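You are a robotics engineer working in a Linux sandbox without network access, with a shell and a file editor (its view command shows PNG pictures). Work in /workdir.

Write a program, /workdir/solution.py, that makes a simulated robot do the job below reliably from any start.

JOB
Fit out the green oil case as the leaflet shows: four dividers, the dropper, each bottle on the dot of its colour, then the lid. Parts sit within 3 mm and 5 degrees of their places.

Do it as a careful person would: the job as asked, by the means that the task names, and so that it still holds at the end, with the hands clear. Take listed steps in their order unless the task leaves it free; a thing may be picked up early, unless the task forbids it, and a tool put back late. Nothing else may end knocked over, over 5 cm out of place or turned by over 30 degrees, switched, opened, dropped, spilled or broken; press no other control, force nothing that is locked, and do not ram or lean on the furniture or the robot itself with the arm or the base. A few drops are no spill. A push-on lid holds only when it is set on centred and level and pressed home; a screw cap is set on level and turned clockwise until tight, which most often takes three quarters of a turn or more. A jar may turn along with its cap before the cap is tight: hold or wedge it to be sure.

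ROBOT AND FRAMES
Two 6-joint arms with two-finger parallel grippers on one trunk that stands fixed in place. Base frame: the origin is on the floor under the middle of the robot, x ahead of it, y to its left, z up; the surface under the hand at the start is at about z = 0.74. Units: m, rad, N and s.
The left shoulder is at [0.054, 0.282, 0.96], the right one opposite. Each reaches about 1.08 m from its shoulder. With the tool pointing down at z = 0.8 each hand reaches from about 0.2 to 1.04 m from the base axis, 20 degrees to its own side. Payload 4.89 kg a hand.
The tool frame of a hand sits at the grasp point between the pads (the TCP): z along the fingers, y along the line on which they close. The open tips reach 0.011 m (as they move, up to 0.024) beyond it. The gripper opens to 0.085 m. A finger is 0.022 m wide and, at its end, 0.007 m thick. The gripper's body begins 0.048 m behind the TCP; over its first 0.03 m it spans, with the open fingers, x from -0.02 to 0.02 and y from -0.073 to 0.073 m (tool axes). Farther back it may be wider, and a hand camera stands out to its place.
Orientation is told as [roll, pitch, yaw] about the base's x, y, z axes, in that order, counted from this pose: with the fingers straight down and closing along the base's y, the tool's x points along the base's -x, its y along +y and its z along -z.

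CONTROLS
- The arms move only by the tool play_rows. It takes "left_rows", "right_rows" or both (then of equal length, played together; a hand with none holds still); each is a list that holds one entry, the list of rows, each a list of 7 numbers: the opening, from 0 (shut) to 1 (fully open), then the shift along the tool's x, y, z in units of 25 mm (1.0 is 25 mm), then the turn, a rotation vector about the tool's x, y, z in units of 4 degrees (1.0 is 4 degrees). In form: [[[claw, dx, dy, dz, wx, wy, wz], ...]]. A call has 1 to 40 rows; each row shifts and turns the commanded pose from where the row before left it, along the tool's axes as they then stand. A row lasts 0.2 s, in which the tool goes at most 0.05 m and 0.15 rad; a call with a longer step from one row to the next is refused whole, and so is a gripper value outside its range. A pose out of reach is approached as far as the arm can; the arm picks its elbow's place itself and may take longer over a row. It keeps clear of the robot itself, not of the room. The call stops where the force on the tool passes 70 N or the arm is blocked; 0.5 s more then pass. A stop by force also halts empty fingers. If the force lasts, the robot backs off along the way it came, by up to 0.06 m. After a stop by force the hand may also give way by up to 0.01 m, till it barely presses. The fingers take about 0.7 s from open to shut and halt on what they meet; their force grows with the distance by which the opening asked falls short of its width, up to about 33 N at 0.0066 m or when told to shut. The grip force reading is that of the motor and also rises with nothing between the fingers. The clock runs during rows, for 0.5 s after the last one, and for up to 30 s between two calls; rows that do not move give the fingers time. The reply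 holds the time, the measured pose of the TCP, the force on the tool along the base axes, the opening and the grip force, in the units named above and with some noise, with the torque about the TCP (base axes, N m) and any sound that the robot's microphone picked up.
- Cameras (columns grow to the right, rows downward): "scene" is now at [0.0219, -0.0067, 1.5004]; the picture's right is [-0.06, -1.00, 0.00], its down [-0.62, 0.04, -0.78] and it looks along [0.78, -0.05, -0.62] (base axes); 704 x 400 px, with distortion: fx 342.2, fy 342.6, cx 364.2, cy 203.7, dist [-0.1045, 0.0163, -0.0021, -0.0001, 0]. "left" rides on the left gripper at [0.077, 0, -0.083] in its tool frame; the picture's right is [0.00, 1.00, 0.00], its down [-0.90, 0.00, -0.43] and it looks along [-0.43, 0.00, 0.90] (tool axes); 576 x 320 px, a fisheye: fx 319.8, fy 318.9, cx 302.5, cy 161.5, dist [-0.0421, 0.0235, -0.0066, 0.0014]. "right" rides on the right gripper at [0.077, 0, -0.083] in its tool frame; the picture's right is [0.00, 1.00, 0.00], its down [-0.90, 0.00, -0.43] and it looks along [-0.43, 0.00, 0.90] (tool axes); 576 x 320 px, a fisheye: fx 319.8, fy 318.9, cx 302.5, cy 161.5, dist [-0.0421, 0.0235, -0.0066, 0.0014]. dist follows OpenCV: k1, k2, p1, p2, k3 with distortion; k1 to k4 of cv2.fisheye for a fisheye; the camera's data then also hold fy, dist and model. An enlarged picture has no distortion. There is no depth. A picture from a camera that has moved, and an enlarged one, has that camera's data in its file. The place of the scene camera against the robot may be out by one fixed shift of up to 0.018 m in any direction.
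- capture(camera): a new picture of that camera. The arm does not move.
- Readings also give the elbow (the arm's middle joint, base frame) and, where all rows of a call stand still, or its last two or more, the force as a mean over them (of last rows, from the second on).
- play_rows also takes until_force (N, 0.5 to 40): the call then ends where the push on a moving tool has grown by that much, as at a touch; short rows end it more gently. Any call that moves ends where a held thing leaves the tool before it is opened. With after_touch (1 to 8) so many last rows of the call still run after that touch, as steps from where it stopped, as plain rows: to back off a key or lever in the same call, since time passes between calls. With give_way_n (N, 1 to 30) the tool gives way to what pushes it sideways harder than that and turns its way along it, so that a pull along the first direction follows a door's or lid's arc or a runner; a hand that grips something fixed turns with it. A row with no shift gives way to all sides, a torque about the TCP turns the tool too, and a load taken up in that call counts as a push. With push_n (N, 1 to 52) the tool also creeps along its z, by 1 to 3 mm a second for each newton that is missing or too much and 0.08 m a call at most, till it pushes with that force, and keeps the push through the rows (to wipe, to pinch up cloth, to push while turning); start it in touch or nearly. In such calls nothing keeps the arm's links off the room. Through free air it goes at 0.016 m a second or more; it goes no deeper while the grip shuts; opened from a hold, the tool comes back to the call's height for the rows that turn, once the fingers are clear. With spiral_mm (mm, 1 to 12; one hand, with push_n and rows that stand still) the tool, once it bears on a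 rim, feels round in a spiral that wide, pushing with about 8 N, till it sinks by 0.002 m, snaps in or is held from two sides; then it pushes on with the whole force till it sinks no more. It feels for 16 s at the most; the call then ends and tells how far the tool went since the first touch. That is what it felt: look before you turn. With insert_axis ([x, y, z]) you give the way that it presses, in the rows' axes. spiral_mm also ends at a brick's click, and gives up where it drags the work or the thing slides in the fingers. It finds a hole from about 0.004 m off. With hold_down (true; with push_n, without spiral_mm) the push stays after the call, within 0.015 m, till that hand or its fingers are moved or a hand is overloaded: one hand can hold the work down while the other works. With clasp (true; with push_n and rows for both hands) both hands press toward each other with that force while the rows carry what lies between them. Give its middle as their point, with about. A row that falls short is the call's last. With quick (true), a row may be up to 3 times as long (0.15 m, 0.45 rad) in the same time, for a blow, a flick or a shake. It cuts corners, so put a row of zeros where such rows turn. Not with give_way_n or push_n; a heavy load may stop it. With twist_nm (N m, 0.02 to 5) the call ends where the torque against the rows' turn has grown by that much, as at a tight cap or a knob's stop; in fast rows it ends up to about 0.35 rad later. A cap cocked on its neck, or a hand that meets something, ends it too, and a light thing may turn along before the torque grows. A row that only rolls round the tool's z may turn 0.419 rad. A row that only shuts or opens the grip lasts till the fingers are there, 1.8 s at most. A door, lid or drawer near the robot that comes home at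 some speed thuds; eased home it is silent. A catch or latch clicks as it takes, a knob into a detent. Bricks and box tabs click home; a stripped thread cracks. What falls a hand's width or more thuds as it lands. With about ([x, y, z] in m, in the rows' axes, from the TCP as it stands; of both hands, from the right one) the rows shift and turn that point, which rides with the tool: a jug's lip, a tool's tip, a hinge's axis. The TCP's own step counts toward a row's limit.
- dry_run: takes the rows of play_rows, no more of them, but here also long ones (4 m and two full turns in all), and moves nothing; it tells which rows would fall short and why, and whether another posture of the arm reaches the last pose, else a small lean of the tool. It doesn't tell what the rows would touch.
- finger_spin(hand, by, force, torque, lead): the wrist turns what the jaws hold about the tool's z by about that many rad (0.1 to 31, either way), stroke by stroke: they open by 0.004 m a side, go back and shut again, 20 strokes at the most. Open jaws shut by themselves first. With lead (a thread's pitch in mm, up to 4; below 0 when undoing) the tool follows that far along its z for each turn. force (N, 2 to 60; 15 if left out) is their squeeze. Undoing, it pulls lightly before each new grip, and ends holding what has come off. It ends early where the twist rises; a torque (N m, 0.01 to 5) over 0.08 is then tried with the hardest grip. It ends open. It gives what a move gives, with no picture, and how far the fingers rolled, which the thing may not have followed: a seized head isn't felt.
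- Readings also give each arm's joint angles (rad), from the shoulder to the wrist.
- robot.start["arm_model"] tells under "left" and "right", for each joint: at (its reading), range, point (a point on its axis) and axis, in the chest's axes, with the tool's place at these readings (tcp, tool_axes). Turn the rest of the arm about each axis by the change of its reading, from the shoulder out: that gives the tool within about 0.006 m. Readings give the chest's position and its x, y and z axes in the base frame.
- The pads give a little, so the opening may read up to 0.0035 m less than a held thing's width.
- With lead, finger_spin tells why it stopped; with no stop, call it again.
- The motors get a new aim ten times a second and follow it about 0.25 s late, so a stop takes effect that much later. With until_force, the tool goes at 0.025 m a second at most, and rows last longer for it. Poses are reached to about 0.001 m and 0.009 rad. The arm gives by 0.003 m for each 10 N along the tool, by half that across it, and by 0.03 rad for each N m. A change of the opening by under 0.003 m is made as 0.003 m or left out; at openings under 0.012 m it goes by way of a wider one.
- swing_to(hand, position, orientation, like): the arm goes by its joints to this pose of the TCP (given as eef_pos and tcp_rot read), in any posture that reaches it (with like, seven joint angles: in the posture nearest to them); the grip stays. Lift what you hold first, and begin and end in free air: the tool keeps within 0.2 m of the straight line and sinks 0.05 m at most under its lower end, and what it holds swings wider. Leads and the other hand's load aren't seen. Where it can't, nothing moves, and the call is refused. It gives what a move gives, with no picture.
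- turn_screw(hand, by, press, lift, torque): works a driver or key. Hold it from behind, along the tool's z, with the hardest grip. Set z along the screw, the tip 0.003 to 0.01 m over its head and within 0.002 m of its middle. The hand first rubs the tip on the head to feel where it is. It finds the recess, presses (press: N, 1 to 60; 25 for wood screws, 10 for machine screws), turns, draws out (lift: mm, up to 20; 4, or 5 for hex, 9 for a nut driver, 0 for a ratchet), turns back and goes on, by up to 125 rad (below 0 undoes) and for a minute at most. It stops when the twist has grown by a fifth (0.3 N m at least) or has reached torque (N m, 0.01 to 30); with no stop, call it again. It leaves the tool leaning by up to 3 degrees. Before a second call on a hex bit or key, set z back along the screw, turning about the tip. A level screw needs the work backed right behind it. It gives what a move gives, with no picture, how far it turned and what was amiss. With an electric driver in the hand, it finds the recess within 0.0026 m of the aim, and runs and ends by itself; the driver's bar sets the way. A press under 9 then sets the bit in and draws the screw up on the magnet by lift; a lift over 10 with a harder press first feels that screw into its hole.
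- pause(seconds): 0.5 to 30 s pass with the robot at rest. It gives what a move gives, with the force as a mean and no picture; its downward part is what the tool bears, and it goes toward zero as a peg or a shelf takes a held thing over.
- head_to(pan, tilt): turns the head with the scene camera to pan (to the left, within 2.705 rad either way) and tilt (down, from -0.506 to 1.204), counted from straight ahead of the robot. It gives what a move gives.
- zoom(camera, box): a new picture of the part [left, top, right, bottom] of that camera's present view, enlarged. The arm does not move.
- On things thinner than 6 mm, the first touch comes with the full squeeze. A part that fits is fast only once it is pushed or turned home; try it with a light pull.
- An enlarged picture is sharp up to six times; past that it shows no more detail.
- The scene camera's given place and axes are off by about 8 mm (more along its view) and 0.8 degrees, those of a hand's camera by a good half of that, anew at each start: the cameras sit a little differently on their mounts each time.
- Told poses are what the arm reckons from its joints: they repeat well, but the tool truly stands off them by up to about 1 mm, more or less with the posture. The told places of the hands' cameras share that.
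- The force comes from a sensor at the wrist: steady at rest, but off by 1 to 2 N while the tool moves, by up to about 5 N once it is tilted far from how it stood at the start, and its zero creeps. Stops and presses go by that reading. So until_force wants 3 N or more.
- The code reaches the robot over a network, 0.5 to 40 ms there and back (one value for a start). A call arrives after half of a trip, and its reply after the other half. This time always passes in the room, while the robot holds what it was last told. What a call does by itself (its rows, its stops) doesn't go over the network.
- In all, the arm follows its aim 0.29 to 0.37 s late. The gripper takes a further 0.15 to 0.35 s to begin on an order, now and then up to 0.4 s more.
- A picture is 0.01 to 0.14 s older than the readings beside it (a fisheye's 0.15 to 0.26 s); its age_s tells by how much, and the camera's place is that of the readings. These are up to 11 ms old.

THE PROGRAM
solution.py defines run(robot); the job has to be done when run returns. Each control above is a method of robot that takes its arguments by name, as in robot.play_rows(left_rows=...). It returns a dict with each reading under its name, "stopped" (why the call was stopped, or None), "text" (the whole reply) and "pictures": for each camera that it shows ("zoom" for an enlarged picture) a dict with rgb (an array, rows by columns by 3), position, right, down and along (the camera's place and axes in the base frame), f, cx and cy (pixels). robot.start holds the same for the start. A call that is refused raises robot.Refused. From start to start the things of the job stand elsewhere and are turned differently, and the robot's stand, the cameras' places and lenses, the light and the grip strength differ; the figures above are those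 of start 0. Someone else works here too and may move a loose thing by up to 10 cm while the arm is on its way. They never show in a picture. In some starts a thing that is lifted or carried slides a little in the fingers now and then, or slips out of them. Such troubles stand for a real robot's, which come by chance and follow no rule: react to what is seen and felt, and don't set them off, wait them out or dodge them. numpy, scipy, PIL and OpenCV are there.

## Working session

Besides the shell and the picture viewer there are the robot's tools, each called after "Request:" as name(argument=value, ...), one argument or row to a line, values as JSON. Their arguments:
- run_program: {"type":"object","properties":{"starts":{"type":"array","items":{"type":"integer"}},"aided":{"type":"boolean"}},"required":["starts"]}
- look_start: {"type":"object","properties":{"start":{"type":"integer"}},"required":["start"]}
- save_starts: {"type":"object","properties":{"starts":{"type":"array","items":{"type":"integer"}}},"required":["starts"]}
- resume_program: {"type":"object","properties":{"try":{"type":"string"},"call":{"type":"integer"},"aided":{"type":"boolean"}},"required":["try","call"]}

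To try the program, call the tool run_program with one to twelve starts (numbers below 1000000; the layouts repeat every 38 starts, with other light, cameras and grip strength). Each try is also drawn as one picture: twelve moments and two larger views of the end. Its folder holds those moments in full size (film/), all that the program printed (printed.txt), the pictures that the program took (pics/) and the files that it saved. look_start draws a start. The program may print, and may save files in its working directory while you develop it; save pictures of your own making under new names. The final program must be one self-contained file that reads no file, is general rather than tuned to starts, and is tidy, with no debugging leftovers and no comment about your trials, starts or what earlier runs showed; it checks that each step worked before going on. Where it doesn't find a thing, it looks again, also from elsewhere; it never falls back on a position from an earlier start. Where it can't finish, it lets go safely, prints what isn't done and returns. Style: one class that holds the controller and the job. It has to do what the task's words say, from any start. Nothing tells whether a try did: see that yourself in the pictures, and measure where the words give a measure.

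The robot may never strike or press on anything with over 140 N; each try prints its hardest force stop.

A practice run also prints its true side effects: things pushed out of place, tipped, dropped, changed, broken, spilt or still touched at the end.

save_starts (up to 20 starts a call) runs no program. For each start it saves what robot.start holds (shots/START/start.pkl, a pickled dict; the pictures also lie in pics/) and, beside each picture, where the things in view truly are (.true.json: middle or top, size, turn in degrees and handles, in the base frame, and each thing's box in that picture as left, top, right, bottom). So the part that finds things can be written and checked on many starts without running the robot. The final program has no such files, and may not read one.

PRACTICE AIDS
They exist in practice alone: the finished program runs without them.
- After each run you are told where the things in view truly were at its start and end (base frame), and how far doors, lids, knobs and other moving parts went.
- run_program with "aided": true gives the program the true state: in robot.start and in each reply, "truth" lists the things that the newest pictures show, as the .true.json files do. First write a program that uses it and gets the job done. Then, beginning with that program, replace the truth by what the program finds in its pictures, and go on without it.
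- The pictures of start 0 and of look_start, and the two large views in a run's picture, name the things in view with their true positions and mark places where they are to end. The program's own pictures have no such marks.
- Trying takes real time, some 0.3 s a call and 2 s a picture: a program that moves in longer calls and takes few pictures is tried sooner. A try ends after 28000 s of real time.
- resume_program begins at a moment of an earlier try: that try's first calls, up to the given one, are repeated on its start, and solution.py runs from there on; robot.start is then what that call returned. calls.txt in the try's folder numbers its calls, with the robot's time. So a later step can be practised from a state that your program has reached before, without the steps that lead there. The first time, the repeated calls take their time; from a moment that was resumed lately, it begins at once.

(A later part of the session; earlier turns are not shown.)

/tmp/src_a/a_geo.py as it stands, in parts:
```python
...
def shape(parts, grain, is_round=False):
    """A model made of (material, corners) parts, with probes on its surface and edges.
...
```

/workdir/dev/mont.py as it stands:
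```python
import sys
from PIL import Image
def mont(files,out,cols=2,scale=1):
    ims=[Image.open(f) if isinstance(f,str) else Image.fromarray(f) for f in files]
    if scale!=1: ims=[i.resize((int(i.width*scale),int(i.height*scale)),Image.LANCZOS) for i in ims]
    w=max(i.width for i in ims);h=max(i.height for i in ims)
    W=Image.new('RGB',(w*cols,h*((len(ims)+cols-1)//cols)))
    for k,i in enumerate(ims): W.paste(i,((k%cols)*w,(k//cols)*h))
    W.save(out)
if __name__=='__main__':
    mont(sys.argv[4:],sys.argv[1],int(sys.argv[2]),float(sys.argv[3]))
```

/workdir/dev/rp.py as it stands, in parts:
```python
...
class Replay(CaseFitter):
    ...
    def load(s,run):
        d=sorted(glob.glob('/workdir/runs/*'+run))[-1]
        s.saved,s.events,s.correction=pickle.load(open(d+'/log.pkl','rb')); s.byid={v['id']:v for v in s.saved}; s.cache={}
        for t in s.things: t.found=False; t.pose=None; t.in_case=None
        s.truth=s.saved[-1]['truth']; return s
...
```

```bash
cd /workdir; cat dev/src/f3_act.py dev/src/g_run.py dev/devwrap.py
```

```text
    # ------------------------------------------------------------ taking and leaving

    def lower(self, hand, goal, beyond=0.0, force=7):
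        """Lets the tool down to a pose and `beyond`, or until it touches; tells how far short of the pose it is."""
        self.slide(hand, raised(goal, -beyond), 0.02, until_force=force)
        return self.tool(hand)[2, 3] - goal[2, 3]

    def align_above(self, hand, goal, height):
        self.lower(hand, raised(goal, height))
        self.align(hand, raised(goal, self.tool(hand)[2, 3] - goal[2, 3]))

    def rise(self, hand, height=HOVER):
        self.slide(hand, raised(self.aim[hand], height), 0.02)

    def hold(self, hand, thing):
        thing.in_hand, thing.gripped, thing.in_case = inv(self.tool(hand)) @ thing.pose, self.width(hand), None
        thing.hung = self.tool(hand)[2, :3]
        self.held[hand] = thing

    def release(self, hand, opening):
        self.held[hand].info = belief((2, 2, 1), 2)
        self.held[hand] = None
        self.set_fingers(hand, opening)

    def take(self, thing, way):
        """Picks a thing up, after a last look from right above it."""
        hand, hold = way.hand, inv(thing.pose) @ way.tool
        self.opening[hand] = way.opening
        self.travel(hand, raised(way.tool, HOVER))
        views = [self.look(hand, ring(carry(thing.pose, thing.middle), thing.size + 0.02))]
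        if not self.track(thing, views).good:
            self.search(thing, views)
            raise Trouble(f"the {thing.name} is not where it was")
        goal = thing.pose @ hold
        self.slide(hand, raised(goal, HOVER), rest=0)
        self.align_above(hand, goal, 0.015)
        if self.lower(hand, goal, way.grip.grope) < 2.5 * MM:
            self.set_fingers(hand, 0)
            width = self.width(hand)
            if width > 1.5 * MM and (way.grip.grope or abs(width - way.grip.width) < 3 * MM):
                self.hold(hand, thing)
                if way.grip.grope and width < 6 * MM:
                    thing.in_hand = righted(thing.in_hand)
                return self.rise(hand)
            self.set_fingers(hand, way.opening)
        self.rise(hand)
        raise Trouble(f"the fingers did not get hold of the {thing.name}")

    def measure_held(self, hand, views):
        """Finds out how the held thing really sits in the fingers, as far as the views show it."""
        thing, tool = self.held[hand], self.tool(hand)
        play = inv(belief((0.9, 0.9, 0.9), (1.5, 3, 3), tool))
        for down in (Z, tool[:3, :3] @ thing.hung):
            play[:3, :3] += np.outer(down, down) * (1.8 * MM) ** 2
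        pinch, lever = tool @ frame(0.016 * Z), np.eye(6)
        lever[:3, 3:] = np.cross((thing.pose - pinch)[:3, 3], np.eye(3))
        trust = inv(lever @ play @ lever.T)
        starts = [self.measure(thing, thing.pose, trust, some, 6 * MM).pose for some in (views, views[:1], views[1:])]
        fit = max((self.measure(thing, thing.pose, trust, views, 2 * MM, start=start) for start in starts), key=lambda fit: fit.clarity)
        if not fit.good or fit.support < 0.65:
            cells = [unexplained(thing.model, view, []) for view in views]
            swung = pinch @ frame(R=turn(Y * np.linspace(-45, 45, 31)[:, None] * DEG)) @ inv(pinch) @ thing.pose
            poses = np.concatenate([raised(swung, slip * MM) for slip in (-8, -4, 0, 4, 8)])
            order = np.argsort(-rough_score(thing.model, poses, views, cells, 2.5 * MM, 200))
            fits = [self.measure(thing, pose, trust, views, 6 * MM) for pose in poses[order[:4]]]
            fit = max([fit] + [other for other in fits if other.support > 0.65], key=lambda fit: fit.merit)
        if fit.good:
            thing.in_hand = inv(tool) @ fit.pose
            self.note(thing, fit.pose)

    def hand_over(self, giver):
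        """Passes a divider that is held by its edges to the other hand, which takes it by its faces."""
        thing, taker = self.held[giver], OTHER[giver]
        slant, back = turn(X * INWARD[taker] * 45 * DEG), frame(-0.07 * Z)
        choices = []
        for yaw, first, second in product((0, -20, 20), thing.symmetry, thing.symmetry):
            pose, hold = frame((0.62, 0, 0.92), turn(Z * yaw * DEG) @ slant) @ first, second @ thing.grips[0].tool
            q = np.array([joints(giver, pose @ inv(thing.in_hand)), joints(taker, pose @ hold)])
            if reachable(q).all():
                choices.append((abs(q[:, 3:]).sum() + abs(yaw) / 20, pose, hold))
        if not choices:
            raise Trouble(f"the {thing.name} cannot be passed to the other hand")
        _, pose, hold = min(choices, key=lambda choice: choice[0])
        self.travel(giver, pose @ inv(thing.in_hand))
        self.measure_held(giver, self.look_at([thing], giver, "scene"))
        self.opening[taker] = 0.02
        try:
            self.travel(taker, thing.pose @ hold @ back)
            self.measure_held(giver, self.look_at([thing], taker, "scene"))
            self.slide(taker, thing.pose @ hold @ back, rest=0)
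            self.slide(taker, thing.pose @ hold, 0.02, until_force=7)
            self.set_fingers(taker, 0)
            if self.held[giver] is not thing or not 1.5 * MM < self.width(taker) < 5 * MM:
                raise Trouble(f"the other hand did not get hold of the {thing.name}")
            self.release(giver, 0.045)
            self.hold(taker, thing)
        finally:
            empty = giver if self.held[taker] is thing else taker
            self.set_fingers(empty, 0.045 if empty == giver else 0.02)
            self.slide(empty, self.aim[empty] @ back)
            self.park(empty)
        return taker

    def hover(self, hand):
        """Brings the held part over its seat, by what the cameras show there."""
        thing, way = self.held[hand], None
        for _ in range(5):
            way, before = self.way_down(hand, self.case.pose @ thing.seat, self.surroundings(thing), way is not None), way
            if way.cost == np.inf:
                raise Trouble(f"there is no room to set the {thing.name} down in this grip")
            above = raised(way.tool, HOVER)
            if before is not None and self.is_at(hand, above, 7):
                self.slide(hand, above)
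                return way
            self.travel(hand, above)
            own, scene = self.look_at([thing, self.case], hand, "scene")
            if thing is not self.lid and self.track(self.case, [own]).good:
                self.tie_scene(scene)
            elif not self.track(self.case, [scene]).good:
                self.inspect(self.case)
                way = None
                continue
            self.measure_held(hand, [own, scene])
        raise Trouble(f"the {thing.name} could not be brought over its place")

    def seat(self, hand, scatter):
        """Lets the held part down into its seat until it bears there, and draws the hand away."""
        thing = self.held[hand]
        way = self.hover(hand)
        target = nudged(way.tool, self.rng.normal(0, scatter, 6) * (MM, MM, 0, 0, 0, 0.7 * DEG))
        self.align_above(hand, target, 0.045)
        short = self.lower(hand, target, 7 * MM)
        if thing is self.lid and short < 12 * MM:
            short = min(short, max(self.lower(hand, target, 15 * MM, 30), 0))
        if abs(short) > 4.5 * MM:
            self.rise(hand, HOVER - short)
            raise Trouble(f"the {thing.name} came to a stop {short / MM:.0f} mm above its seat")
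        self.note(thing, way.tool @ thing.in_hand)
        self.release(hand, way.opening)
        self.rise(hand)

    def leave(self, hand, way):
        """Lets the held thing down onto the table and draws the hand away."""
        self.travel(hand, raised(way.tool, HOVER))
        short = self.lower(hand, way.tool, 0.015)
        if short > 0.012:
            self.rise(hand, HOVER - short)
            raise Trouble(f"something is in the way of the {self.held[hand].name}")
        self.release(hand, way.opening)
        self.rise(hand)

    def put_down(self, hand):
        """Gets rid of what the hand holds at a free place: in a resting pose if the grip allows, else as it hangs."""
        thing = self.held[hand]
        around, poses = self.surroundings(thing), self.resting_poses(thing)
        way = min((self.way_down(hand, pose, around) for pose in poses), key=lambda way: way.cost)
        if way.cost == np.inf:
            spot = self.free_spot(thing, (0.64, -0.24 * INWARD[hand]), 0.05)
            tool = frame(R=turn(X * INWARD[hand] * 30 * DEG * (thing.kind == "divider")) @ DOWN)
            way.tool = laid(thing, spot, (tool @ thing.in_hand)[:3, :3]) @ inv(thing.in_hand)
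            way.opening, thing.lost = thing.gripped + 0.02, thing.lost + 1
        self.leave(hand, way)

    def push(self, thing):
        """Shoves a thing that cannot be gripped where it lies toward free room."""
        push = self.plan_push(thing)
        hand = push.hand
        self.opening[hand] = 0
        self.travel(hand, raised(push.tool, 0.04))
        if self.lower(hand, push.tool, 0.0, 5) > 0:
            self.rise(hand, MM)
        self.slide(hand, frame(push.way) @ self.aim[hand], 0.01, until_force=15)
        self.rise(hand, 0.04)
        self.note(thing, push.outcome)
        thing.lost += 1

    def shift(self, thing, move):
        """Carries out a planned move; tells which hand ended it. A grip that fails is less liked from then on."""
        hand = move.take.hand
        move.take.grip.cost += 30
        self.take(thing, move.take)
        if thing.kind == "divider" and thing.gripped > 6 * MM:
            hand = self.hand_over(hand)
        if move.goal is not None:
            way = self.way_down(hand, move.goal, self.surroundings(thing))
            if way.cost == np.inf:
                raise Trouble(f"there is no room to set the {thing.name} down in this grip")
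            self.leave(hand, way)
        for attempt in range(3) if move.goal is None else ():
            try:
                self.seat(hand, 0.8 * np.sqrt(attempt))
                break
            except Trouble:
                if self.held[hand] is None or attempt == 2:
                    raise
        move.take.grip.cost -= 30
        return hand

    # ------------------------------------------------------------ the job

    def check(self, part, views):
        """Tells, and notes, whether the views show a part in its seat."""
        seat = self.case.pose @ part.seat
        fit = self.measure(part, seat, belief(3, 2) if part is self.lid else belief((2, 2, 0.3), 0.7), views, 5 * MM)
        fit.pose = raised(fit.pose, max(seat[2, 3] - fit.pose[2, 3], 0))
        shift, tilt = deviation(part, fit.pose, seat)
        seated = fit.good and shift < (2.3 if part.tries < 4 and part.in_case is None else 2.9) * MM and tilt < 3.5 * DEG
        part.in_case = inv(self.case.pose) @ fit.pose if seated else None
        if fit.good:
            part.pose, part.info = fit.pose, fit.info
        return seated

    def audit(self, parts, hand):
        """Looks at the case from two sides and checks that these parts are in their seats."""
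        for _ in range(2):
            views = self.views_of(hand, carry(self.case.pose, self.case.middle) + 0.02 * Z, 0.11, (-35, 35))
            if self.track(self.case, views).good or parts[0] is self.lid:
                return all([self.check(part, views) for part in parts])
            self.inspect(self.case)
        raise Trouble("the case could not be measured")

    def bring_case(self):
        """Lifts the case to the front of the table if both hands cannot work in it where it stands."""
        case = self.case
        if not case.found:
            self.find(case)
        if max(norm((carry(case.pose, case.middle) - SHOULDER[hand])[:2]) for hand in HANDS) < 0.79:
            return True
        self.inspect(case)
        # Set askew, it does not show its dividers edge-on to the scene camera.
        skew = (np.arctan2(case.pose[1, 0], case.pose[0, 0]) / DEG + 45) % 90 - 45
        askew = turn(Z * np.sign(skew) * max(20 - abs(skew), 0) * DEG) @ levelled(case.pose)[:3, :3]
        goal = laid(case, self.free_spot(case, (0.63, 0), 0.035), askew)
        move = self.best_move(case, case.pose, goal, self.surroundings(case))
        if move.cost == np.inf:
            raise Trouble("the case cannot be taken up")
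        self.shift(case, move)
        self.inspect(case)
        return True

    def install(self, part):
        """Makes one move that brings a part nearer to its seat."""
        self.inspect(part)
        move = self.plan(part)
        obstacle = self.obstacle(part, move.cost) if move.cost > 350 else None
        if obstacle is not None:
            self.inspect(obstacle)
            part, move = obstacle, self.plan_aside(obstacle)
        if move.cost == np.inf:
            return self.push(part)
        hand = self.shift(part, move)
        if move.goal is None:
            views = [] if part is self.lid else self.look_at([self.case], hand, "scene")
            if not (views and self.track(self.case, views).good and self.check(part, views)):
                self.audit([part], hand)

    def next_part(self):
        """The part whose turn it is; within a step, a stubborn one lets the others go first."""
        for step in self.steps:
            waiting = [part for part in step if part.in_case is None]
            if waiting:
                return min(waiting, key=lambda part: part.tries // 4)
        return None

    def attempt(self, action, *arguments):
        """Runs an action, with empty hands before and after; tells what it returned, or None after a trouble."""
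        try:
            self.empty_hands()
            return action(*arguments)
        except Trouble as trouble:
            self.trouble = trouble
            return None

    def empty_hands(self):
        for hand in HANDS:
            if self.held[hand] is not None:
                self.put_down(hand)

    def close_case(self):
        """Puts the lid on, once all that goes under it is seen to be in place."""
        if not self.lid.found:
            self.find(self.lid)
        if norm(self.lid.pose[:2, 3] - self.case.pose[:2, 3]) > 0.15:
            if not self.audit([self.dropper] + self.bottles, "left"):
                return
            self.tie_scene(*self.look_at([self.case], "scene"))
        self.install(self.lid)

    def fit_out(self):
        if not any(self.attempt(self.survey) for _ in range(3)):
            return
        for thing in self.parts:
            if not thing.found:
                self.attempt(self.find, thing)
        any(self.attempt(self.bring_case) for _ in range(5))
        while (part := self.next_part()) is not None and part.tries < 14:
            part.tries += 1
            if part is self.lid:
                self.attempt(self.close_case)
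            else:
                self.attempt(self.install, part)

    def work(self):
        """Does the job, clears the hands, and prints what is left undone."""
        try:
            self.fit_out()
        finally:
            for hand in HANDS * 2:
                if self.held[hand] is not None or self.tool(hand)[0, 3] > 0.4:
                    self.attempt(self.park, hand)
            undone = [part.name for part in self.parts if part.in_case is None]
            print(f"Not in place: {', '.join(undone)}. Last trouble: {self.trouble}." if undone else "The case is fitted out and closed.")


def run(robot):
    CaseFitter(robot).work()


import pickle,time,traceback,functools
NAMES=dict(lavender='purple',eucalyptus='blue',tea='teal',peppermint='green',lemon='yellow',mandarin='orange',clove='red',geranium='pink',frankincense='white')
def tname(n):
    if 'bottle' in n: return NAMES[n.split()[0]]+' bottle'
    return {'oil case':'case','oil case lid':'lid','glass dropper':'dropper'}.get(n,n)
LOG=open('log.txt','w')
def say(*a): print(*a,file=LOG,flush=True)
def r1(v,k=1): return '('+' '.join('%.*f'%(k,x) for x in np.ravel(v))+')'
class Spy:
    def __init__(s,robot): s.r=robot; s.start=robot.start; s.Refused=robot.Refused; s.truth=[]; s.n=0; s.t=0
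    def __getattr__(s,k):
        f=getattr(s.r,k)
        def g(**kw):
            out=f(**kw); s.n+=1; s.t=out.get('t',s.t)
            if k=='zoom':
                new=[dict(t,name=tname(t['name'])) for t in out.get('truth',[])]
                s.truth=new+[t for t in s.truth if t['name'] not in [x['name'] for x in new]]
            if out.get('stopped') and 'until_force' not in kw: say('   STOP',out['stopped'])
            m=[l for l in out.get('text','').split('\n') if 'sound' in l.lower() or 'heard' in l.lower()]
            if m: say('   SOUND',s.n,m[0][:100])
            return out
        return g
class Dev(CaseFitter):
    def __init__(s,robot):
        s.saved=[]; s.events=[]; s.depth=0; super().__init__(Spy(robot))
    def next_part(s):
        p=super().next_part()
        return None if s.robot.n>LIMIT or (p is not None and s.index(p)-4>=UPTO) else p
    def err(s,thing,pose):
        c=carry(pose,{'case':(0.012,0,0.024),'lid':(0,0,0.0325)}.get(thing.name,(0,0,0)))
        tr=[t for t in s.robot.truth if t['name']==thing.name]
        if not tr: return 'at'+r1(c,3)
        t=min(tr,key=lambda t:norm(c-t['centre'])); e=(c-t['centre'])/MM
        tilt=angle(pose[:3,2],Z)/DEG; tilt=abs(90-tilt) if thing.name=='dropper' else tilt
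        y='' if thing.model.round else ' dyaw %.1f'%((np.arctan2(pose[1,0],pose[0,0])/DEG-t['yaw']+90)%180-90)
        return 'at%s err%s%s tilt %.1f/%d%s'%(r1(c,3),r1(e),' !!' if norm(e)>3 else '',tilt,t['tilt'],y)
    def view_of(s,camera,picture):
        v=super().view_of(camera,picture); v.id=s.robot.n
        s.saved.append(dict(id=v.id,camera=camera,png=cv2.imencode('.png',picture['rgb'])[1],white=(picture['rgb'].reshape(-1,3).sum(0)/v.image.reshape(-1,3).sum(0,dtype=float)),f=v.f,centre=v.centre,told=v.told,carrier=v.carrier,
            tools={h:s.tool(h) for h in HANDS},widths={h:s.width(h) for h in HANDS},held={h:None if t is None else (s.index(t),t.pose) for h,t in s.held.items()},truth=list(s.robot.truth)))
        return v
    def index(s,t): return ([x is t for x in s.things]+[True]).index(True)
    def measure(s,thing,guess,trust,views,reach,*lit,**k):
        f=super().measure(thing,guess,trust,views,reach,*lit,**k)
        s.events.append(dict(thing=s.index(thing),name=thing.name,guess=guess,trust=trust,reach=reach,lit=lit,views=[(v.id,v.pose) for v in views],pose=f.pose,support=f.support,colour=f.colour,count=f.count,good=f.good,
            world=[t.pose if t.found else None for t in s.things],held=[s.index(t) for t in s.held.values() if t is not None],by=[x.name for x in traceback.extract_stack(limit=5)[:-1] if x.name[0]!='<'][-1],err=s.err(thing,f.pose)))
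        f.id=len(s.events)-1; return f
    def fs(s,thing,f): return '%s: none'%thing.name if f is None else '%s #%d %s s%.2f c%.2f n%d %s'%(thing.name,f.id,'ok' if f.good else 'BAD',f.support,f.colour,f.count,s.err(thing,f.pose))
    def track(s,thing,views):
        f=super().track(thing,views)
        if f.count>=25: say('   track',s.fs(thing,f))
        return f
    def best_fit(s,thing,views,*a):
        f=super().best_fit(thing,views,*a); say('   search',s.fs(thing,f)); return f
    def measure_held(s,hand,views):
        t=s.held[hand]; b=t.in_hand; n=len(s.events)
        try: super().measure_held(hand,views)
        finally:
            k=max(range(n,len(s.events)),key=lambda k:(s.events[k]['pose'] is t.pose,s.events[k]['support'])); e=s.events[k]
            say('   held #%d'%k,'s%.2f c%.2f n%d'%(e['support'],e['colour'],e['count']),'slip',r1((t.in_hand-b)[:3,3]/MM),r1(rotvec(t.in_hand@inv(b))/DEG),s.err(t,t.pose))
    def check(s,p,views):
        ok=super().check(p,views); e=s.events[-1]; d=deviation(p,e['pose'],s.case.pose@p.seat)
        say('   check #%d'%(len(s.events)-1),p.name,'SEATED' if ok else 'NOT SEATED','s%.2f c%.2f n%d'%(e['support'],e['colour'],e['count']),'off',r1(((inv(s.case.pose)@e['pose'])-p.seat)[:3,3]/MM),'%.1fdeg'%(d[1]/DEG),s.err(p,e['pose']))
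        return ok
    def lower(s,hand,goal,*a):
        r=super().lower(hand,goal,*a)
        if s.state['stopped']: say('   touch %.1f'%(r/MM),r1(s.state[hand+'_force']))
        return r
    def align(s,hand,goal):
        a=s.tool(hand); n=s.robot.n; super().align(hand,goal); b=s.tool(hand)
        say('   align',r1((a-goal)[:3,3]/MM),r1(rotvec(a@inv(goal))/DEG),'x%d'%(s.robot.n-n),r1((b-goal)[:3,3]/MM),r1(rotvec(b@inv(goal))/DEG))
    def shift(s,thing,move):
        say('   move cost %.0f'%move.cost,'seat' if move.goal is None else 'to'+r1(move.goal[:3,3],3)+' tilt %.0f'%(angle(move.goal[:3,2],Z)/DEG)); return super().shift(thing,move)
    def take(s,thing,way):
        say('   way',way.hand,'cost %.0f+%.0f'%(way.cost,way.grip.cost),'open %.0f'%(way.opening/MM),'lean %.0f'%(np.arctan2(-way.grip.tool[0,2],-way.grip.tool[2,2])/DEG),'w %.0f'%(way.grip.width/MM),'q',r1(joints(way.hand,way.tool)/DEG,0))
        super().take(thing,way)
        if s.index(thing)-4 in DROP and not hasattr(thing,'dropped'):
            thing.dropped=1; hand=way.hand; g=np.random.default_rng(int(abs(s.robot.start['left_eef_pos'][0])*1e4)+s.index(thing)+SEED)
            share=g.choice([0,0.35,0.65,1.0]); T=s.tool(hand); say('   DROP',thing.name,share)
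            if share:
                p=T[:3,3]+share*((carry(s.case.pose,thing.seat[:3,3])-T[:3,3])*(1,1,0)+g.normal(0,0.012,3)*(1,1,0))+0.02*Z
                s.travel(hand,frame(p,turn(Z*g.uniform(-0.3,0.3))@turn(g.normal(0,0.05,3))@T[:3,:3]))
            s.set_fingers(hand,thing.gripped+0.008); s.set_fingers(hand,0)
def traced(name):
    base=getattr(Dev,name)
    def f(s,*a,**k):
        say('%s[%d t%.0f cpu%.0f] %s %s'%(' '*s.depth,s.robot.n,s.robot.t,time.process_time(),name,' '.join(getattr(x,'name',x if isinstance(x,str) else '') for x in a)))
        s.depth+=1
        try: return base(s,*a,**k)
        except Trouble as e:
            if not hasattr(e,'said'): e.said=1; say('   TROUBLE',s.robot.n,e)
            raise
        finally: s.depth-=1
    setattr(Dev,name,f)
for n in 'survey calibrate_hand calibrate_scene bring_case install inspect find plan take leave seat audit obstacle push hand_over put_down'.split():
    if hasattr(Dev,n): traced(n)
RESUME=None
LIMIT=1000
DROP=()
UPTO=99
SEED=0
def run(robot):
    if RESUME:
        import base64; world,corr=pickle.loads(base64.b64decode(RESUME))
        robot.start['pictures']={c:robot.capture(camera=c)['pictures'][c] for c in('scene','left','right')}
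        robot.start.update({k:v for k,v in robot.pause(seconds=0.5).items() if k!='pictures'})
    s=Dev(robot)
    if RESUME:
        s.correction={k:np.array(v) for k,v in corr.items()}; s.survey=lambda:True
        for t,p in zip(s.things,world):
            t.found=p is not None; t.pose=p and np.array(p); t.info=belief(1,0.5)
        for p in s.parts:
            if p.found and deviation(p,p.pose,s.case.pose@p.seat)[0]<4*MM: p.in_case=inv(s.case.pose)@p.pose
    try: s.work()
    except Exception: say(traceback.format_exc()); print(traceback.format_exc()[-120:])
    say('END',s.robot.n,s.robot.t,[p.name for p in s.parts if p.in_case is None])
    T=s.robot.truth; c=[t for t in T if t['name']=='case']
    if c:
        C=frame(np.array(c[0]['centre']),turn(Z*c[0]['yaw']*DEG))@frame((-0.012,0,-0.024)); out=[]
        for p in s.parts:
            want=carry(p.seat,(0,0,0.0325*(p is s.lid))); d=min([carry(inv(C),t['centre'])-want for t in T if t['name']==p.name],key=norm,default=np.ones(3))/MM
            out.append('%s%.1f'%(p.name[:2],norm(d))+(r1(d) if norm(d)>2 else ''))
        say('TRUE',' '.join(out))
    pickle.dump((s.saved,s.events,s.correction),open('log.pkl','wb'))
```

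```bash
cd /workdir; cat dev/lv.sh dev/lg.sh dev/rp.py dev/hyp.py; ls runs | tail -30; wc -l runs/022_*/log.txt
```

```text
#!/bin/bash
# lv.sh RUN [from] [n]: medium view of a log
grep -nvE '^ +(track|align)|\] (plan|inspect|take|seat|leave|obstacle) ' /workdir/runs/*$1/log.txt | awk -F: -v a=${2:-30} '$1>=a' | sed -E 's/ cpu[0-9]+//; s/ +/ /g; s/ divider//g' | cut -c1-${W:-135} | head -${3:-70}
#!/bin/bash
# brief view of run logs: only troubles and oddities
for r in "$@"; do for d in /workdir/runs/*$r; do echo "== $(basename $d)"; grep -nE 'TROUBLE|NOT SEATED|STOP|SOUND|Error|^END|^TRUE|obstacle|hand_over|put_down| push | find |move cost.* to\(.*tilt 9|!!' $d/log.txt | grep -vE 'search.*!!|track.*!!' | cut -c1-${W:-170} | head -${N:-30}; done; done
"""offline replay of logged views"""
import glob,sys,time,pickle,os
exec(compile(''.join(open(f).read() for f in sorted(glob.glob('/workdir/dev/src/[a-f]*.py'))),'src','exec'))
from mont import mont
NAMES=dict(lavender='purple',eucalyptus='blue',tea='teal',peppermint='green',lemon='yellow',mandarin='orange',clove='red',geranium='pink',frankincense='white')
_START=pickle.load(open('/workdir/shots/0/start.pkl','rb'))
def r1(v,k=1): return '('+' '.join('%.*f'%(k,x) for x in np.ravel(v))+')'
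class Replay(CaseFitter):
    def __init__(s): super().__init__(SimpleNamespace(start=_START))
    def load(s,run):
        d=sorted(glob.glob('/workdir/runs/*'+run))[-1]
        s.saved,s.events,s.correction=pickle.load(open(d+'/log.pkl','rb')); s.byid={v['id']:v for v in s.saved}; s.cache={}
        for t in s.things: t.found=False; t.pose=None; t.in_case=None
        s.truth=s.saved[-1]['truth']; return s
    def view(s,id,pose=None):
        p=s.byid[id]
        if id not in s.cache:
            rgb=cv2.imdecode(p['png'],1)
            v=SimpleNamespace(id=id,rgb=rgb,camera=p['camera'],image=(rgb/p['white']).astype(np.float32),f=p['f'],centre=p['centre'],told=p['told'],carrier=p['carrier'],blockers=[])
            for h in HANDS:
                solids=[solid(c) for c in gripper_parts(p['widths'][h])]
                v.blockers.append((solids[3:]+(solids[:2]+HOUSING)*(h!=v.camera),p['tools'][h],0.8*MM))
                if p['held'][h]: v.blockers.append((s.things[p['held'][h][0]].model.solids,p['held'][h][1],MM))
                if h!=v.camera: v.blockers.append((arm_solids(h,p['tools'][h]),np.eye(4),0.0))
            read_colours(v,s.densities,s.likely); s.cache[id]=v
        v=s.cache[id]
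        if pose is None: s.correct(v)
        else: v.pose=pose
        return v
    def at(s,k):
        e=s.events[k]
        for t,p in zip(s.things,e['world']): t.found=p is not None; t.pose=p; t.info=belief(1,1)
        s.held={h:None for h in HANDS}
        for h,i in zip(HANDS,e['held']): s.held[h]=s.things[i]
        s.truth=s.byid[max(i for i,_ in e['views'])]['truth']
        return e,s.things[e['thing']],[s.view(i,p) for i,p in e['views']]
    def redo(s,k):
        e,t,vs=s.at(k); return t,vs,s.measure(t,e['guess'],e['trust'],vs,e['reach'],*e.get('lit',()))
    def err(s,thing,pose):
        c=carry(pose,{'case':(0.012,0,0.024),'lid':(0,0,0.0325)}.get(thing.name,(0,0,0)))
        tr=[t for t in s.truth if t['name']==thing.name]
        if not tr: return 0,'at'+r1(c,3)
        t=min(tr,key=lambda t:norm(c-t['centre'])); e=(c-t['centre'])/MM
        tilt=angle(pose[:3,2],Z)/DEG; tilt=abs(90-tilt) if thing.name=='dropper' else tilt
        return norm(e),'err%s%s tilt %.1f/%d'%(r1(e),' !!' if norm(e)>3 else '',tilt,t['tilt'])
    def fs(s,t,f): return t.name+(': none' if f is None else ' %s s%.2f c%.2f n%d %s'%('ok' if f.good else 'BAD',f.support,f.colour,f.count,s.err(t,f.pose)[1]))
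def draw(view,marks,scale=1):
    im=cv2.resize(view.rgb,None,fx=scale,fy=scale,interpolation=cv2.INTER_CUBIC)
    for m in marks:
        if m is None: continue
        for p,w in zip(m.pixels,getattr(m,'weight',np.ones(len(m.pixels)))):
            cv2.circle(im,tuple(np.round(((p+0.5)*scale-0.5)*16).astype(int).tolist()),14,(0,255,0) if w>0.4 else (255,0,0),-1,cv2.LINE_AA,4)
    return im
def show(vs,f,out='/workdir/view/a.png',most=6,crop=True):
    ims=[]
    for v,m in sorted([(v,m) for v,m in zip(vs,f.marks) if m],key=lambda x:-len(x[1].pixels))[:most]:
        lo,hi=m.pixels.min(0),m.pixels.max(0); c=(lo+hi)/2; r=max((hi-lo).max()*0.65,40); k=200/r
        im=cv2.warpAffine(v.rgb,np.array([[k,0,200-k*c[0]],[0,k,200-k*c[1]]]),(400,400),flags=cv2.INTER_CUBIC)
        for p,w in zip(m.pixels,m.weight): cv2.circle(im,tuple(np.round(((p-c)*k+200)*16).astype(int).tolist()),16,(0,255,0) if w>0.4 else (255,0,0),-1,cv2.LINE_AA,4)
        cv2.putText(im,'%d %s'%(v.id,v.camera),(4,14),0,0.5,(255,255,0),1); ims.append(im)
    if out and ims: mont(ims,out,min(3,len(ims)))
    return ims
if __name__=='__main__':
    s=Replay().load(sys.argv[1]); ims=[]
    for k in map(int,sys.argv[2:]):
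        t,vs,f=s.redo(k); print(k,s.events[k]['by'],s.fs(t,f)); ims+=show(vs,f,None,6 if len(sys.argv)==3 else 3)
    mont(ims,'/workdir/view/a.png',min(len(ims),4 if len(ims)>6 else 3))
"""hyp.py RUN k : redo the search whose fit event is k, show the hypotheses"""
from rp import *
class H(Replay):
    def loose_fit(s,t,g,vs):
        f=super().loose_fit(t,g,vs); s.fits.append(f); return f
s=H().load(sys.argv[1]); ims=[]
for k in map(int,sys.argv[2:]):
    e,t,vs=s.at(k); s.fits=[]; t.lost=int(os.environ.get('LOST',0)); t.found=False; t0=time.time(); b=s.best_fit(t,vs); print(k,len(vs),'views %.1fs'%(time.time()-t0),s.fs(t,b))
    for f in s.fits: print('   ',s.fs(t,f)); ims+=show(vs,f,None,1)
    tr=[x for x in s.truth if x['name']==t.name]
    if tr and t.name=='dropper':
        x=tr[0]; fs=[s.loose_fit(t,frame(x['centre'],turn(Z*(x['yaw']+a)*DEG)@turn(X*90*DEG)),vs) for a in (0,90,180,270)]; f=max(fs,key=lambda f:f.merit)
        cells=[unexplained(t.model,v,s.others(t)) for v in vs]
        print('TRUE',s.fs(t,f),rough_score(t.model,np.array([f.pose]+[g.pose for g in s.fits[:4]]),vs,cells,1.9*MM,200)); ims=ims[:4]+show(vs,f,None,4)
mont([cv2.resize(i,(300,300)) for i in ims[:12]],'/workdir/view/a.png',4)
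009_start18
009_start21
009_start25
009_start3
010_start19
011_start12
012_start0
013_start0
014_start0
015_start0
015_start4
016_start0
016_start3
016_start4
017_start38
017_start40
017_start42
017_start45
017_start48
017_start49
018_start49
019_start49
020_start49
021_start49
022_start0
022_start1
022_start13
022_start3
022_start5
022_start6
   408 runs/022_start0/log.txt
   329 runs/022_start1/log.txt
   372 runs/022_start13/log.txt
   344 runs/022_start3/log.txt
   387 runs/022_start5/log.txt
   324 runs/022_start6/log.txt
  2164 total
```

```bash
cd /workdir; grep -nE "DROP|TROUBLE|SOUND|TRUE|END|push|put_down|STOP|SEATED" runs/022_start5/log.txt | cut -c1-150 | head -50; echo ======; grep -nE "DROP|TROUBLE|SOUND|TRUE|END|push|put_down|STOP|SEATED" runs/022_start13/log.txt | cut -c1-150 | head -70
```

```text
52:   DROP pale divider 0.35
53:   SOUND 83 heard: thud
54:   TROUBLE 84 the pale divider slipped out of the fingers
77:   check #212 pale divider SEATED s0.86 c1.00 n348 off (-0.0 -0.1 0.0) 0.2deg at(0.637 -0.023 0.761) err(-0.3 -1.4 -0.1) tilt 0.2/0 dyaw -0.3
91:   DROP pale divider 0.65
92:   TROUBLE 126 the pale divider slipped out of the fingers
115:   check #269 pale divider SEATED s0.90 c0.98 n367 off (0.2 -0.1 -0.0) 0.1deg at(0.651 0.015 0.761) err(-0.0 -0.8 -0.2) tilt 0.1/0 dyaw 0.1
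128:   DROP dark divider 1.0
129:   TROUBLE 184 the dark divider slipped out of the fingers
142:   TROUBLE 227 the dark divider is nowhere to be seen
155:   TROUBLE 283 the dark divider is nowhere to be seen
164:   TROUBLE 313 the dark divider is nowhere to be seen
176:   STOP stopped in row 5 (left hand): the held thing left the tool; the commanded pose is now the measured one
177:   TROUBLE 327 the dark divider slipped out of the fingers
191:   DROP dark divider 0.0
192:   TROUBLE 345 the dark divider slipped out of the fingers
203: [353 t653 cpu136] push dark divider
216:   TROUBLE 374 the fingers did not get hold of the dark divider
242:   TROUBLE 442 the fingers did not get hold of the dark divider
255:   TROUBLE 454 the fingers did not get hold of the dark divider
269:   TROUBLE 465 the fingers did not get hold of the dark divider
282:   TROUBLE 476 the fingers did not get hold of the dark divider
293:   TROUBLE 515 the dark divider is nowhere to be seen
299:   TROUBLE 537 the dark divider is nowhere to be seen
315:   TROUBLE 597 the dark divider could not be measured
327:   TROUBLE 653 the dark divider could not be measured
340:   TROUBLE 666 the fingers did not get hold of the dark divider
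353:   TROUBLE 677 the fingers did not get hold of the dark divider
366:   TROUBLE 687 the fingers did not get hold of the dark divider
379:   TROUBLE 699 the fingers did not get hold of the dark divider
385:   TROUBLE 721 the dark divider is nowhere to be seen
386:END 722 1340.1 ['dark divider', 'dark divider', 'dropper', 'teal bottle', 'blue bottle', 'purple bottle', 'orange bottle', 'yellow bottle', 'green
387:TRUE pa0.4 pa0.3 da20.7(-2.2 9.9 18.0) da39.6(33.8 9.9 18.0) dr293.9(-282.2 76.7 -29.0) te512.2(-443.3 255.4 -24.0) bl337.6(-182.5 284.0 1.0) pu31
======
53:   DROP pale divider 0.65
54:   TROUBLE 83 the pale divider slipped out of the fingers
77:   check #219 pale divider SEATED s0.81 c1.00 n358 off (-0.3 0.5 -0.0) 0.7deg at(0.594 0.060 0.761) err(-0.2 0.5 -0.1) tilt 0.9/0 dyaw -0.1
91:   DROP pale divider 0.0
92:   TROUBLE 141 the pale divider slipped out of the fingers
105: [149 t306 cpu75] push pale divider
116: [159 t339 cpu79] push pale divider
127: [167 t360 cpu84] push pale divider
138: [177 t395 cpu88] push pale divider
149: [187 t427 cpu92] push pale divider
160: [195 t450 cpu96] push pale divider
206:   DROP dark divider 0.0
207:   TROUBLE 240 the dark divider slipped out of the fingers
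223:   TROUBLE 265 the other hand did not get hold of the pale divider
224:[265 t601 cpu113] put_down left
226:   STOP stopped in row 5 (left hand): the held thing left the tool; the commanded pose is now the measured one
227:   TROUBLE 266 the pale divider slipped out of the fingers
258:   check #520 pale divider SEATED s0.88 c1.00 n364 off (-0.4 0.2 -0.0) 0.5deg at(0.524 -0.003 0.761) err(-0.3 0.6 -0.2) tilt 0.5/0 dyaw -0.1
272:   STOP stopped in row 6 (right hand): the held thing left the tool; the commanded pose is now the measured one
273:   TROUBLE 365 the dark divider slipped out of the fingers
294:   check #598 dark divider SEATED s0.88 c0.96 n327 off (-0.3 -0.0 -0.0) 0.2deg at(0.548 0.003 0.761) err(-0.5 0.2 -0.2) tilt 0.2/0 dyaw -0.2
307:   TROUBLE 466 the dark divider could not be measured
313:   TROUBLE 488 the dark divider is nowhere to be seen
324:   TROUBLE 540 the dark divider is nowhere to be seen
339:   TROUBLE 619 the dark divider could not be measured
345:   TROUBLE 641 the dark divider is nowhere to be seen
355:   TROUBLE 689 the dark divider is nowhere to be seen
370:   TROUBLE 767 the dark divider could not be measured
371:END 768 1490.0 ['dark divider', 'dropper', 'teal bottle', 'blue bottle', 'purple bottle', 'orange bottle', 'yellow bottle', 'green bottle', 'white
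372:TRUE pa0.7 pa0.9 da1.0 da35.0(35.0 -0.3 0.0) dr376.5(327.7 -182.9 -30.0) te271.9(271.5 -13.2 -6.0) bl193.6(97.0 -166.0 -23.0) pu487.9(458.3 -167.3
```

```bash
cd /workdir; ls runs/022_start5 runs/022_start5/film | head -40; cat dev/mont.py; dev/lv.sh 022_start13 88 75
```

```text
runs/022_start5:
calls.txt
film
film.png
log.pkl
log.txt
pics
printed.txt
solution.py

runs/022_start5/film:
00_0s.png
01_30s.png
02_68s.png
03_170s.png
04_238s.png
05_331s.png
06_460s.png
07_633s.png
08_828s.png
09_1030s.png
10_1205s.png
11_1340s.png
import sys
from PIL import Image
def mont(files,out,cols=2,scale=1):
    ims=[Image.open(f) if isinstance(f,str) else Image.fromarray(f) for f in files]
    if scale!=1: ims=[i.resize((int(i.width*scale),int(i.height*scale)),Image.LANCZOS) for i in ims]
    w=max(i.width for i in ims);h=max(i.height for i in ims)
    W=Image.new('RGB',(w*cols,h*((len(ims)+cols-1)//cols)))
    for k,i in enumerate(ims): W.paste(i,((k%cols)*w,(k//cols)*h))
    W.save(out)
if __name__=='__main__':
    mont(sys.argv[4:],sys.argv[1],int(sys.argv[2]),float(sys.argv[3]))
88: way left cost 31+30 open 13 lean -0 w 3 q (0 39 93 -0 0 -79)
91: DROP pale 0.0
92: TROUBLE 141 the pale slipped out of the fingers
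93:[141 t290] install pale
95: [141 t290] find pale
96: search pale #240 ok s0.80 c1.00 n309 at(0.745 0.311 0.759) err(-0.4 0.2 -1.7) tilt 33.0/33 dyaw -0.4
97: search pale #243 ok s0.86 c0.99 n489 at(0.745 0.311 0.760) err(-0.3 0.1 -0.8) tilt 32.4/33 dyaw -0.3
105: [149 t306] push pale
106:[154 t327] install pale
108: search pale #261 ok s0.77 c0.99 n327 at(0.747 0.304 0.760) err(-1.1 -0.3 -2.0) tilt 25.4/24 dyaw -0.1
116: [159 t339] push pale
117:[163 t353] install pale
119: search pale #271 ok s0.81 c0.97 n483 at(0.742 0.298 0.759) err(-0.6 -0.0 -1.5) tilt 37.9/38 dyaw -0.2
127: [167 t360] push pale
128:[172 t382] install pale
130: search pale #288 ok s0.86 c0.99 n442 at(0.743 0.298 0.759) err(-0.3 -0.2 -1.7) tilt 37.9/38 dyaw -0.1
138: [177 t395] push pale
139:[182 t415] install pale
141: search pale #298 ok s0.83 c0.98 n478 at(0.740 0.278 0.759) err(-0.9 0.1 -1.9) tilt 37.2/38 dyaw 0.0
149: [187 t427] push pale
150:[191 t443] install pale
152: search pale #311 ok s0.82 c0.98 n411 at(0.739 0.258 0.759) err(-1.0 -0.6 -2.2) tilt 37.7/38 dyaw 0.7
160: [195 t450] push pale
161:[200 t471] install pale
163: search pale #326 ok s0.68 c0.97 n500 at(0.750 0.237 0.760) err(-0.7 -0.3 -1.3) tilt 38.1/38 dyaw -0.5
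168: search dark #340 ok s0.83 c0.92 n272 at(0.789 0.255 0.762) err(-0.7 -0.3 -0.9) tilt 0.4/0 dyaw 0.4
169: search dark #342 ok s0.89 c0.92 n321 at(0.763 0.257 0.762) err(-0.7 -0.2 -1.5) tilt 4.9/5 dyaw -0.6
174: search lid #354 ok s0.83 c1.00 n362 at(0.886 0.247 0.777) err(-0.7 0.4 -2.6) tilt 0.6/0 dyaw -0.4
180: move cost 6 to(0.588 0.441 0.740) tilt 0
182: way left cost 1+30 open 40 lean -0 w 22 q (-3 58 49 0 -0 2)
186: touch -3.0 (0.5 -0.6 0.7)
187:[222 t520] install pale
189: search pale #362 ok s0.83 c0.99 n470 at(0.751 0.237 0.759) err(-0.4 -0.3 -1.6) tilt 37.9/38 dyaw -0.4
197: search dark #376 ok s0.82 c0.92 n450 at(0.789 0.255 0.762) err(-0.5 -0.5 -1.2) tilt 0.6/0 dyaw 0.5
201: move cost 79 to(0.588 0.243 0.755) tilt 0
203: way left cost 77+30 open 13 lean -0 w 3 q (-2 47 78 -1 0 92)
206: DROP dark 0.0
207: TROUBLE 240 the dark slipped out of the fingers
208:[240 t556] install pale
210: search pale #392 ok s0.83 c0.97 n494 at(0.750 0.237 0.759) err(-0.5 -0.4 -2.0) tilt 38.0/38 dyaw -0.5
214: move cost 81 seat
216: way left cost 6+55 open 44 lean -0 w 21 q (-1 44 86 -0 0 -86)
219: touch 0.7 (-0.2 -0.3 0.8)
220: [253 t580] hand_over left
221: held #401 s0.28 c0.32 n267 slip (0.0 0.0 0.0) (-0.0 0.0 -0.0) at(0.621 0.001 0.920) err(-35.4 -22.9 129.2) !! tilt 45.1/90 dyaw 78
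222: held #412 s0.26 c0.21 n283 slip (0.0 0.0 0.0) (-0.0 0.0 -0.0) at(0.621 0.001 0.920) err(-35.4 -22.9 129.2) !! tilt 45.1/90 dyaw 79
223: TROUBLE 265 the other hand did not get hold of the pale
224:[265 t601] put_down left
226: STOP stopped in row 5 (left hand): the held thing left the tool; the commanded pose is now the measured one
227: TROUBLE 266 the pale slipped out of the fingers
228:[266 t603] install pale
230: [266 t603] find pale
231: search pale #426 ok s0.54 c0.98 n416 at(0.619 0.106 0.750) err(-3.1 1.8 8.6) !! tilt 98.3/90 dyaw -2.3
232: search pale #434 ok s0.55 c0.81 n628 at(0.511 -0.025 0.787) err(-35.6 -54.6 26.2) !! tilt 98.5/0 dyaw -1.9
233: search pale #447 ok s0.53 c0.79 n788 at(0.516 -0.026 0.783) err(-30.7 -56.0 21.6) !! tilt 96.2/0 dyaw -3.2
234: search pale #457 ok s0.64 c0.93 n414 at(0.489 0.041 0.763) err(-57.6 10.7 2.3) !! tilt 2.1/0 dyaw 89.5
236: search case #461 ok s0.74 c0.85 n1207 at(0.546 0.007 0.764) err(-0.2 0.0 -0.0) tilt 0.0/0 dyaw 0.4
237: search pale #467 ok s0.43 c0.96 n115 at(0.607 0.099 0.768) err(-14.6 -4.6 27.1) !! tilt 62.7/90 dyaw -11.2
238: [300 t660] find pale
239: search pale #485 ok s0.78 c0.98 n214 at(0.622 0.104 0.743) err(-0.4 0.1 2.2) tilt 88.1/90 dyaw 0.5
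240: search pale #495 ok s0.91 c1.00 n411 at(0.621 0.104 0.742) err(-0.7 -0.3 1.0) tilt 88.5/90 dyaw -0.4
244: move cost 84 seat
246: way left cost 9+55 open 53 lean -0 w 30 q (-14 36 103 0 0 75)
249: [317 t696] hand_over left
250: held #504 s0.86 c0.60 n340 slip (0.4 0.2 3.5) (-0.9 4.8 -0.1) at(0.619 -0.001 0.917) err(-1.0 -0.4 -0.7) tilt 45.7/46 dyaw -0.5
251: held #509 s0.90 c0.98 n309 slip (-0.6 -0.4 -0.4) (-0.3 -0.0 0.1) at(0.620 -0.001 0.918) err(-0.3 -0.3 -0.2) tilt 46.0/46 dyaw -0.5
254: held #516 s0.75 c0.99 n281 slip (-0.3 -0.3 -0.1) (-0.2 -0.4 0.2) at(0.525 -0.005 0.842) err(-0.5 0.1 -0.4) tilt 0.3/0 dyaw 0.5
256: touch -0.3 (-0.1 1.1 1.3)
258: check #520 pale SEATED s0.88 c1.00 n364 off (-0.4 0.2 -0.0) 0.5deg at(0.524 -0.003 0.761) err(-0.3 0.6 -0.2) tilt 0.5/0 dyaw -0.1
259:[342 t735] install dark
261: [342 t735] find dark
262: search dark #525 ok s0.46 c0.64 n374 at(0.808 0.145 0.761) err(46.7 124.0 4.2) !! tilt 17.0/70 dyaw -29.1
263: search dark #532 ok s0.70 c0.99 n1330 at(0.764 0.021 0.754) err(2.5 0.3 -3.2) !! tilt 69.7/70 dyaw -0.1
264: search dark #544 ok s0.79 c1.00 n696 at(0.761 0.021 0.755) err(-0.5 -0.3 -2.3) tilt 69.5/70 dyaw 0.0
267: move cost 82 seat
```

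```bash
cd /workdir; W=150 dev/lv.sh 022_start5 127 40; cat > dev/vw.py <<'E'
"""vw.py RUN id... : montage of logged views (or 'eK' for the views of event K)"""
from rp import *
s=Replay().load(sys.argv[1]); ids=[]
for a in sys.argv[2:]:
    ids+=[i for i,_ in s.events[int(a[1:])]['views']] if a[0]=='e' else [int(a)]
ims=[]
for i in ids:
    i=min(s.byid,key=lambda k:abs(k-i)); im=cv2.imdecode(s.byid[i]['png'],1); k=float(os.environ.get('S',480))/max(im.shape[:2])
    im=cv2.resize(im,None,fx=k,fy=k,interpolation=cv2.INTER_AREA); cv2.putText(im,'%d %s'%(i,s.byid[i]['camera']),(4,14),0,0.5,(255,255,0),1); ims.append(im)
mont(ims,'/workdir/view/a.png',min(len(ims),int(os.environ.get('C',3))))
E
```

```text
128: DROP dark 1.0
129: TROUBLE 184 the dark slipped out of the fingers
130:[184 t353] install dark
132: [184 t353] find dark
133: search dark #286 ok s0.66 c0.73 n187 at(0.692 -0.023 0.768) err(65.8 -15.8 -10.9) !! tilt 5.6/91 dyaw -16.6
134: search dark: none
135: [192 t370] find dark
136: search dark: none
137: search dark #315 ok s0.84 c0.91 n288 at(0.911 -0.121 0.793) err(284.6 -114.1 14.3) !! tilt 57.4/91 dyaw -22.9
138: search dark #319 ok s0.53 c0.88 n316 at(0.970 -0.080 0.756) err(343.7 -72.6 -23.4) !! tilt 156.0/91 dyaw 0.5
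139: [205 t393] find dark
140: search dark #325 ok s0.66 c0.68 n472 at(0.658 -0.273 0.769) err(31.9 -266.1 -10.4) !! tilt 44.4/91 dyaw 12.9
141: search dark: none
142: TROUBLE 227 the dark is nowhere to be seen
143:[227 t428] install dark
145: [227 t428] find dark
146: search dark #343 ok s0.64 c0.52 n440 at(0.679 -0.322 0.762) err(52.9 -315.2 -16.9) !! tilt 19.3/91 dyaw 1.8
147: search dark: none
148: [235 t446] find dark
149: search dark: none
150: search dark #380 ok s0.41 c0.70 n607 at(0.536 0.005 0.771) err(-89.8 12.4 -8.5) !! tilt 38.9/91 dyaw -31.1
151: search dark #390 ok s0.53 c1.00 n68 at(0.708 -0.009 0.758) err(82.0 -2.1 -21.1) !! tilt 48.7/91 dyaw 71.1
152: [261 t489] find dark
153: search dark #394 ok s0.87 c1.00 n250 at(0.913 -0.160 0.791) err(287.4 -153.2 12.2) !! tilt 75.1/91 dyaw 61.1
154: search dark: none
155: TROUBLE 283 the dark is nowhere to be seen
156:[283 t523] install dark
158: [283 t523] find dark
159: search dark #412 ok s0.58 c0.50 n203 at(1.027 -0.319 0.757) err(401.3 -311.9 -21.6) !! tilt 165.6/91 dyaw 87.5
160: search dark #416 ok s0.48 c0.63 n157 at(1.131 -0.355 0.787) err(505.1 -348.5 8.3) !! tilt 53.2/91 dyaw -3.7
161: [291 t542] find dark
162: search dark #431 ok s0.72 c0.79 n286 at(0.620 0.011 0.768) err(-6.5 18.3 -10.8) !! tilt 42.3/91 dyaw 13.0
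163: search dark: none
164: TROUBLE 313 the dark is nowhere to be seen
165:[313 t578] install dark
167: search dark #444 ok s0.85 c0.99 n480 at(0.784 0.259 0.762) err(0.5 -1.5 -1.4) tilt 0.2/0 dyaw 0.6
171: move cost 19 seat
173: way left cost 7+30 open 21 lean -0 w 3 q (-2 46 79 -0 0 87)
176: STOP stopped in row 5 (left hand): the held thing left the tool; the commanded pose is now the measured one
177: TROUBLE 327 the dark slipped out of the fingers
```

```bash
cd /workdir/dev; S=440 C=3 ./py vw.py 022_start5 e286 190 192 194 196; echo done
```

```text
done
```

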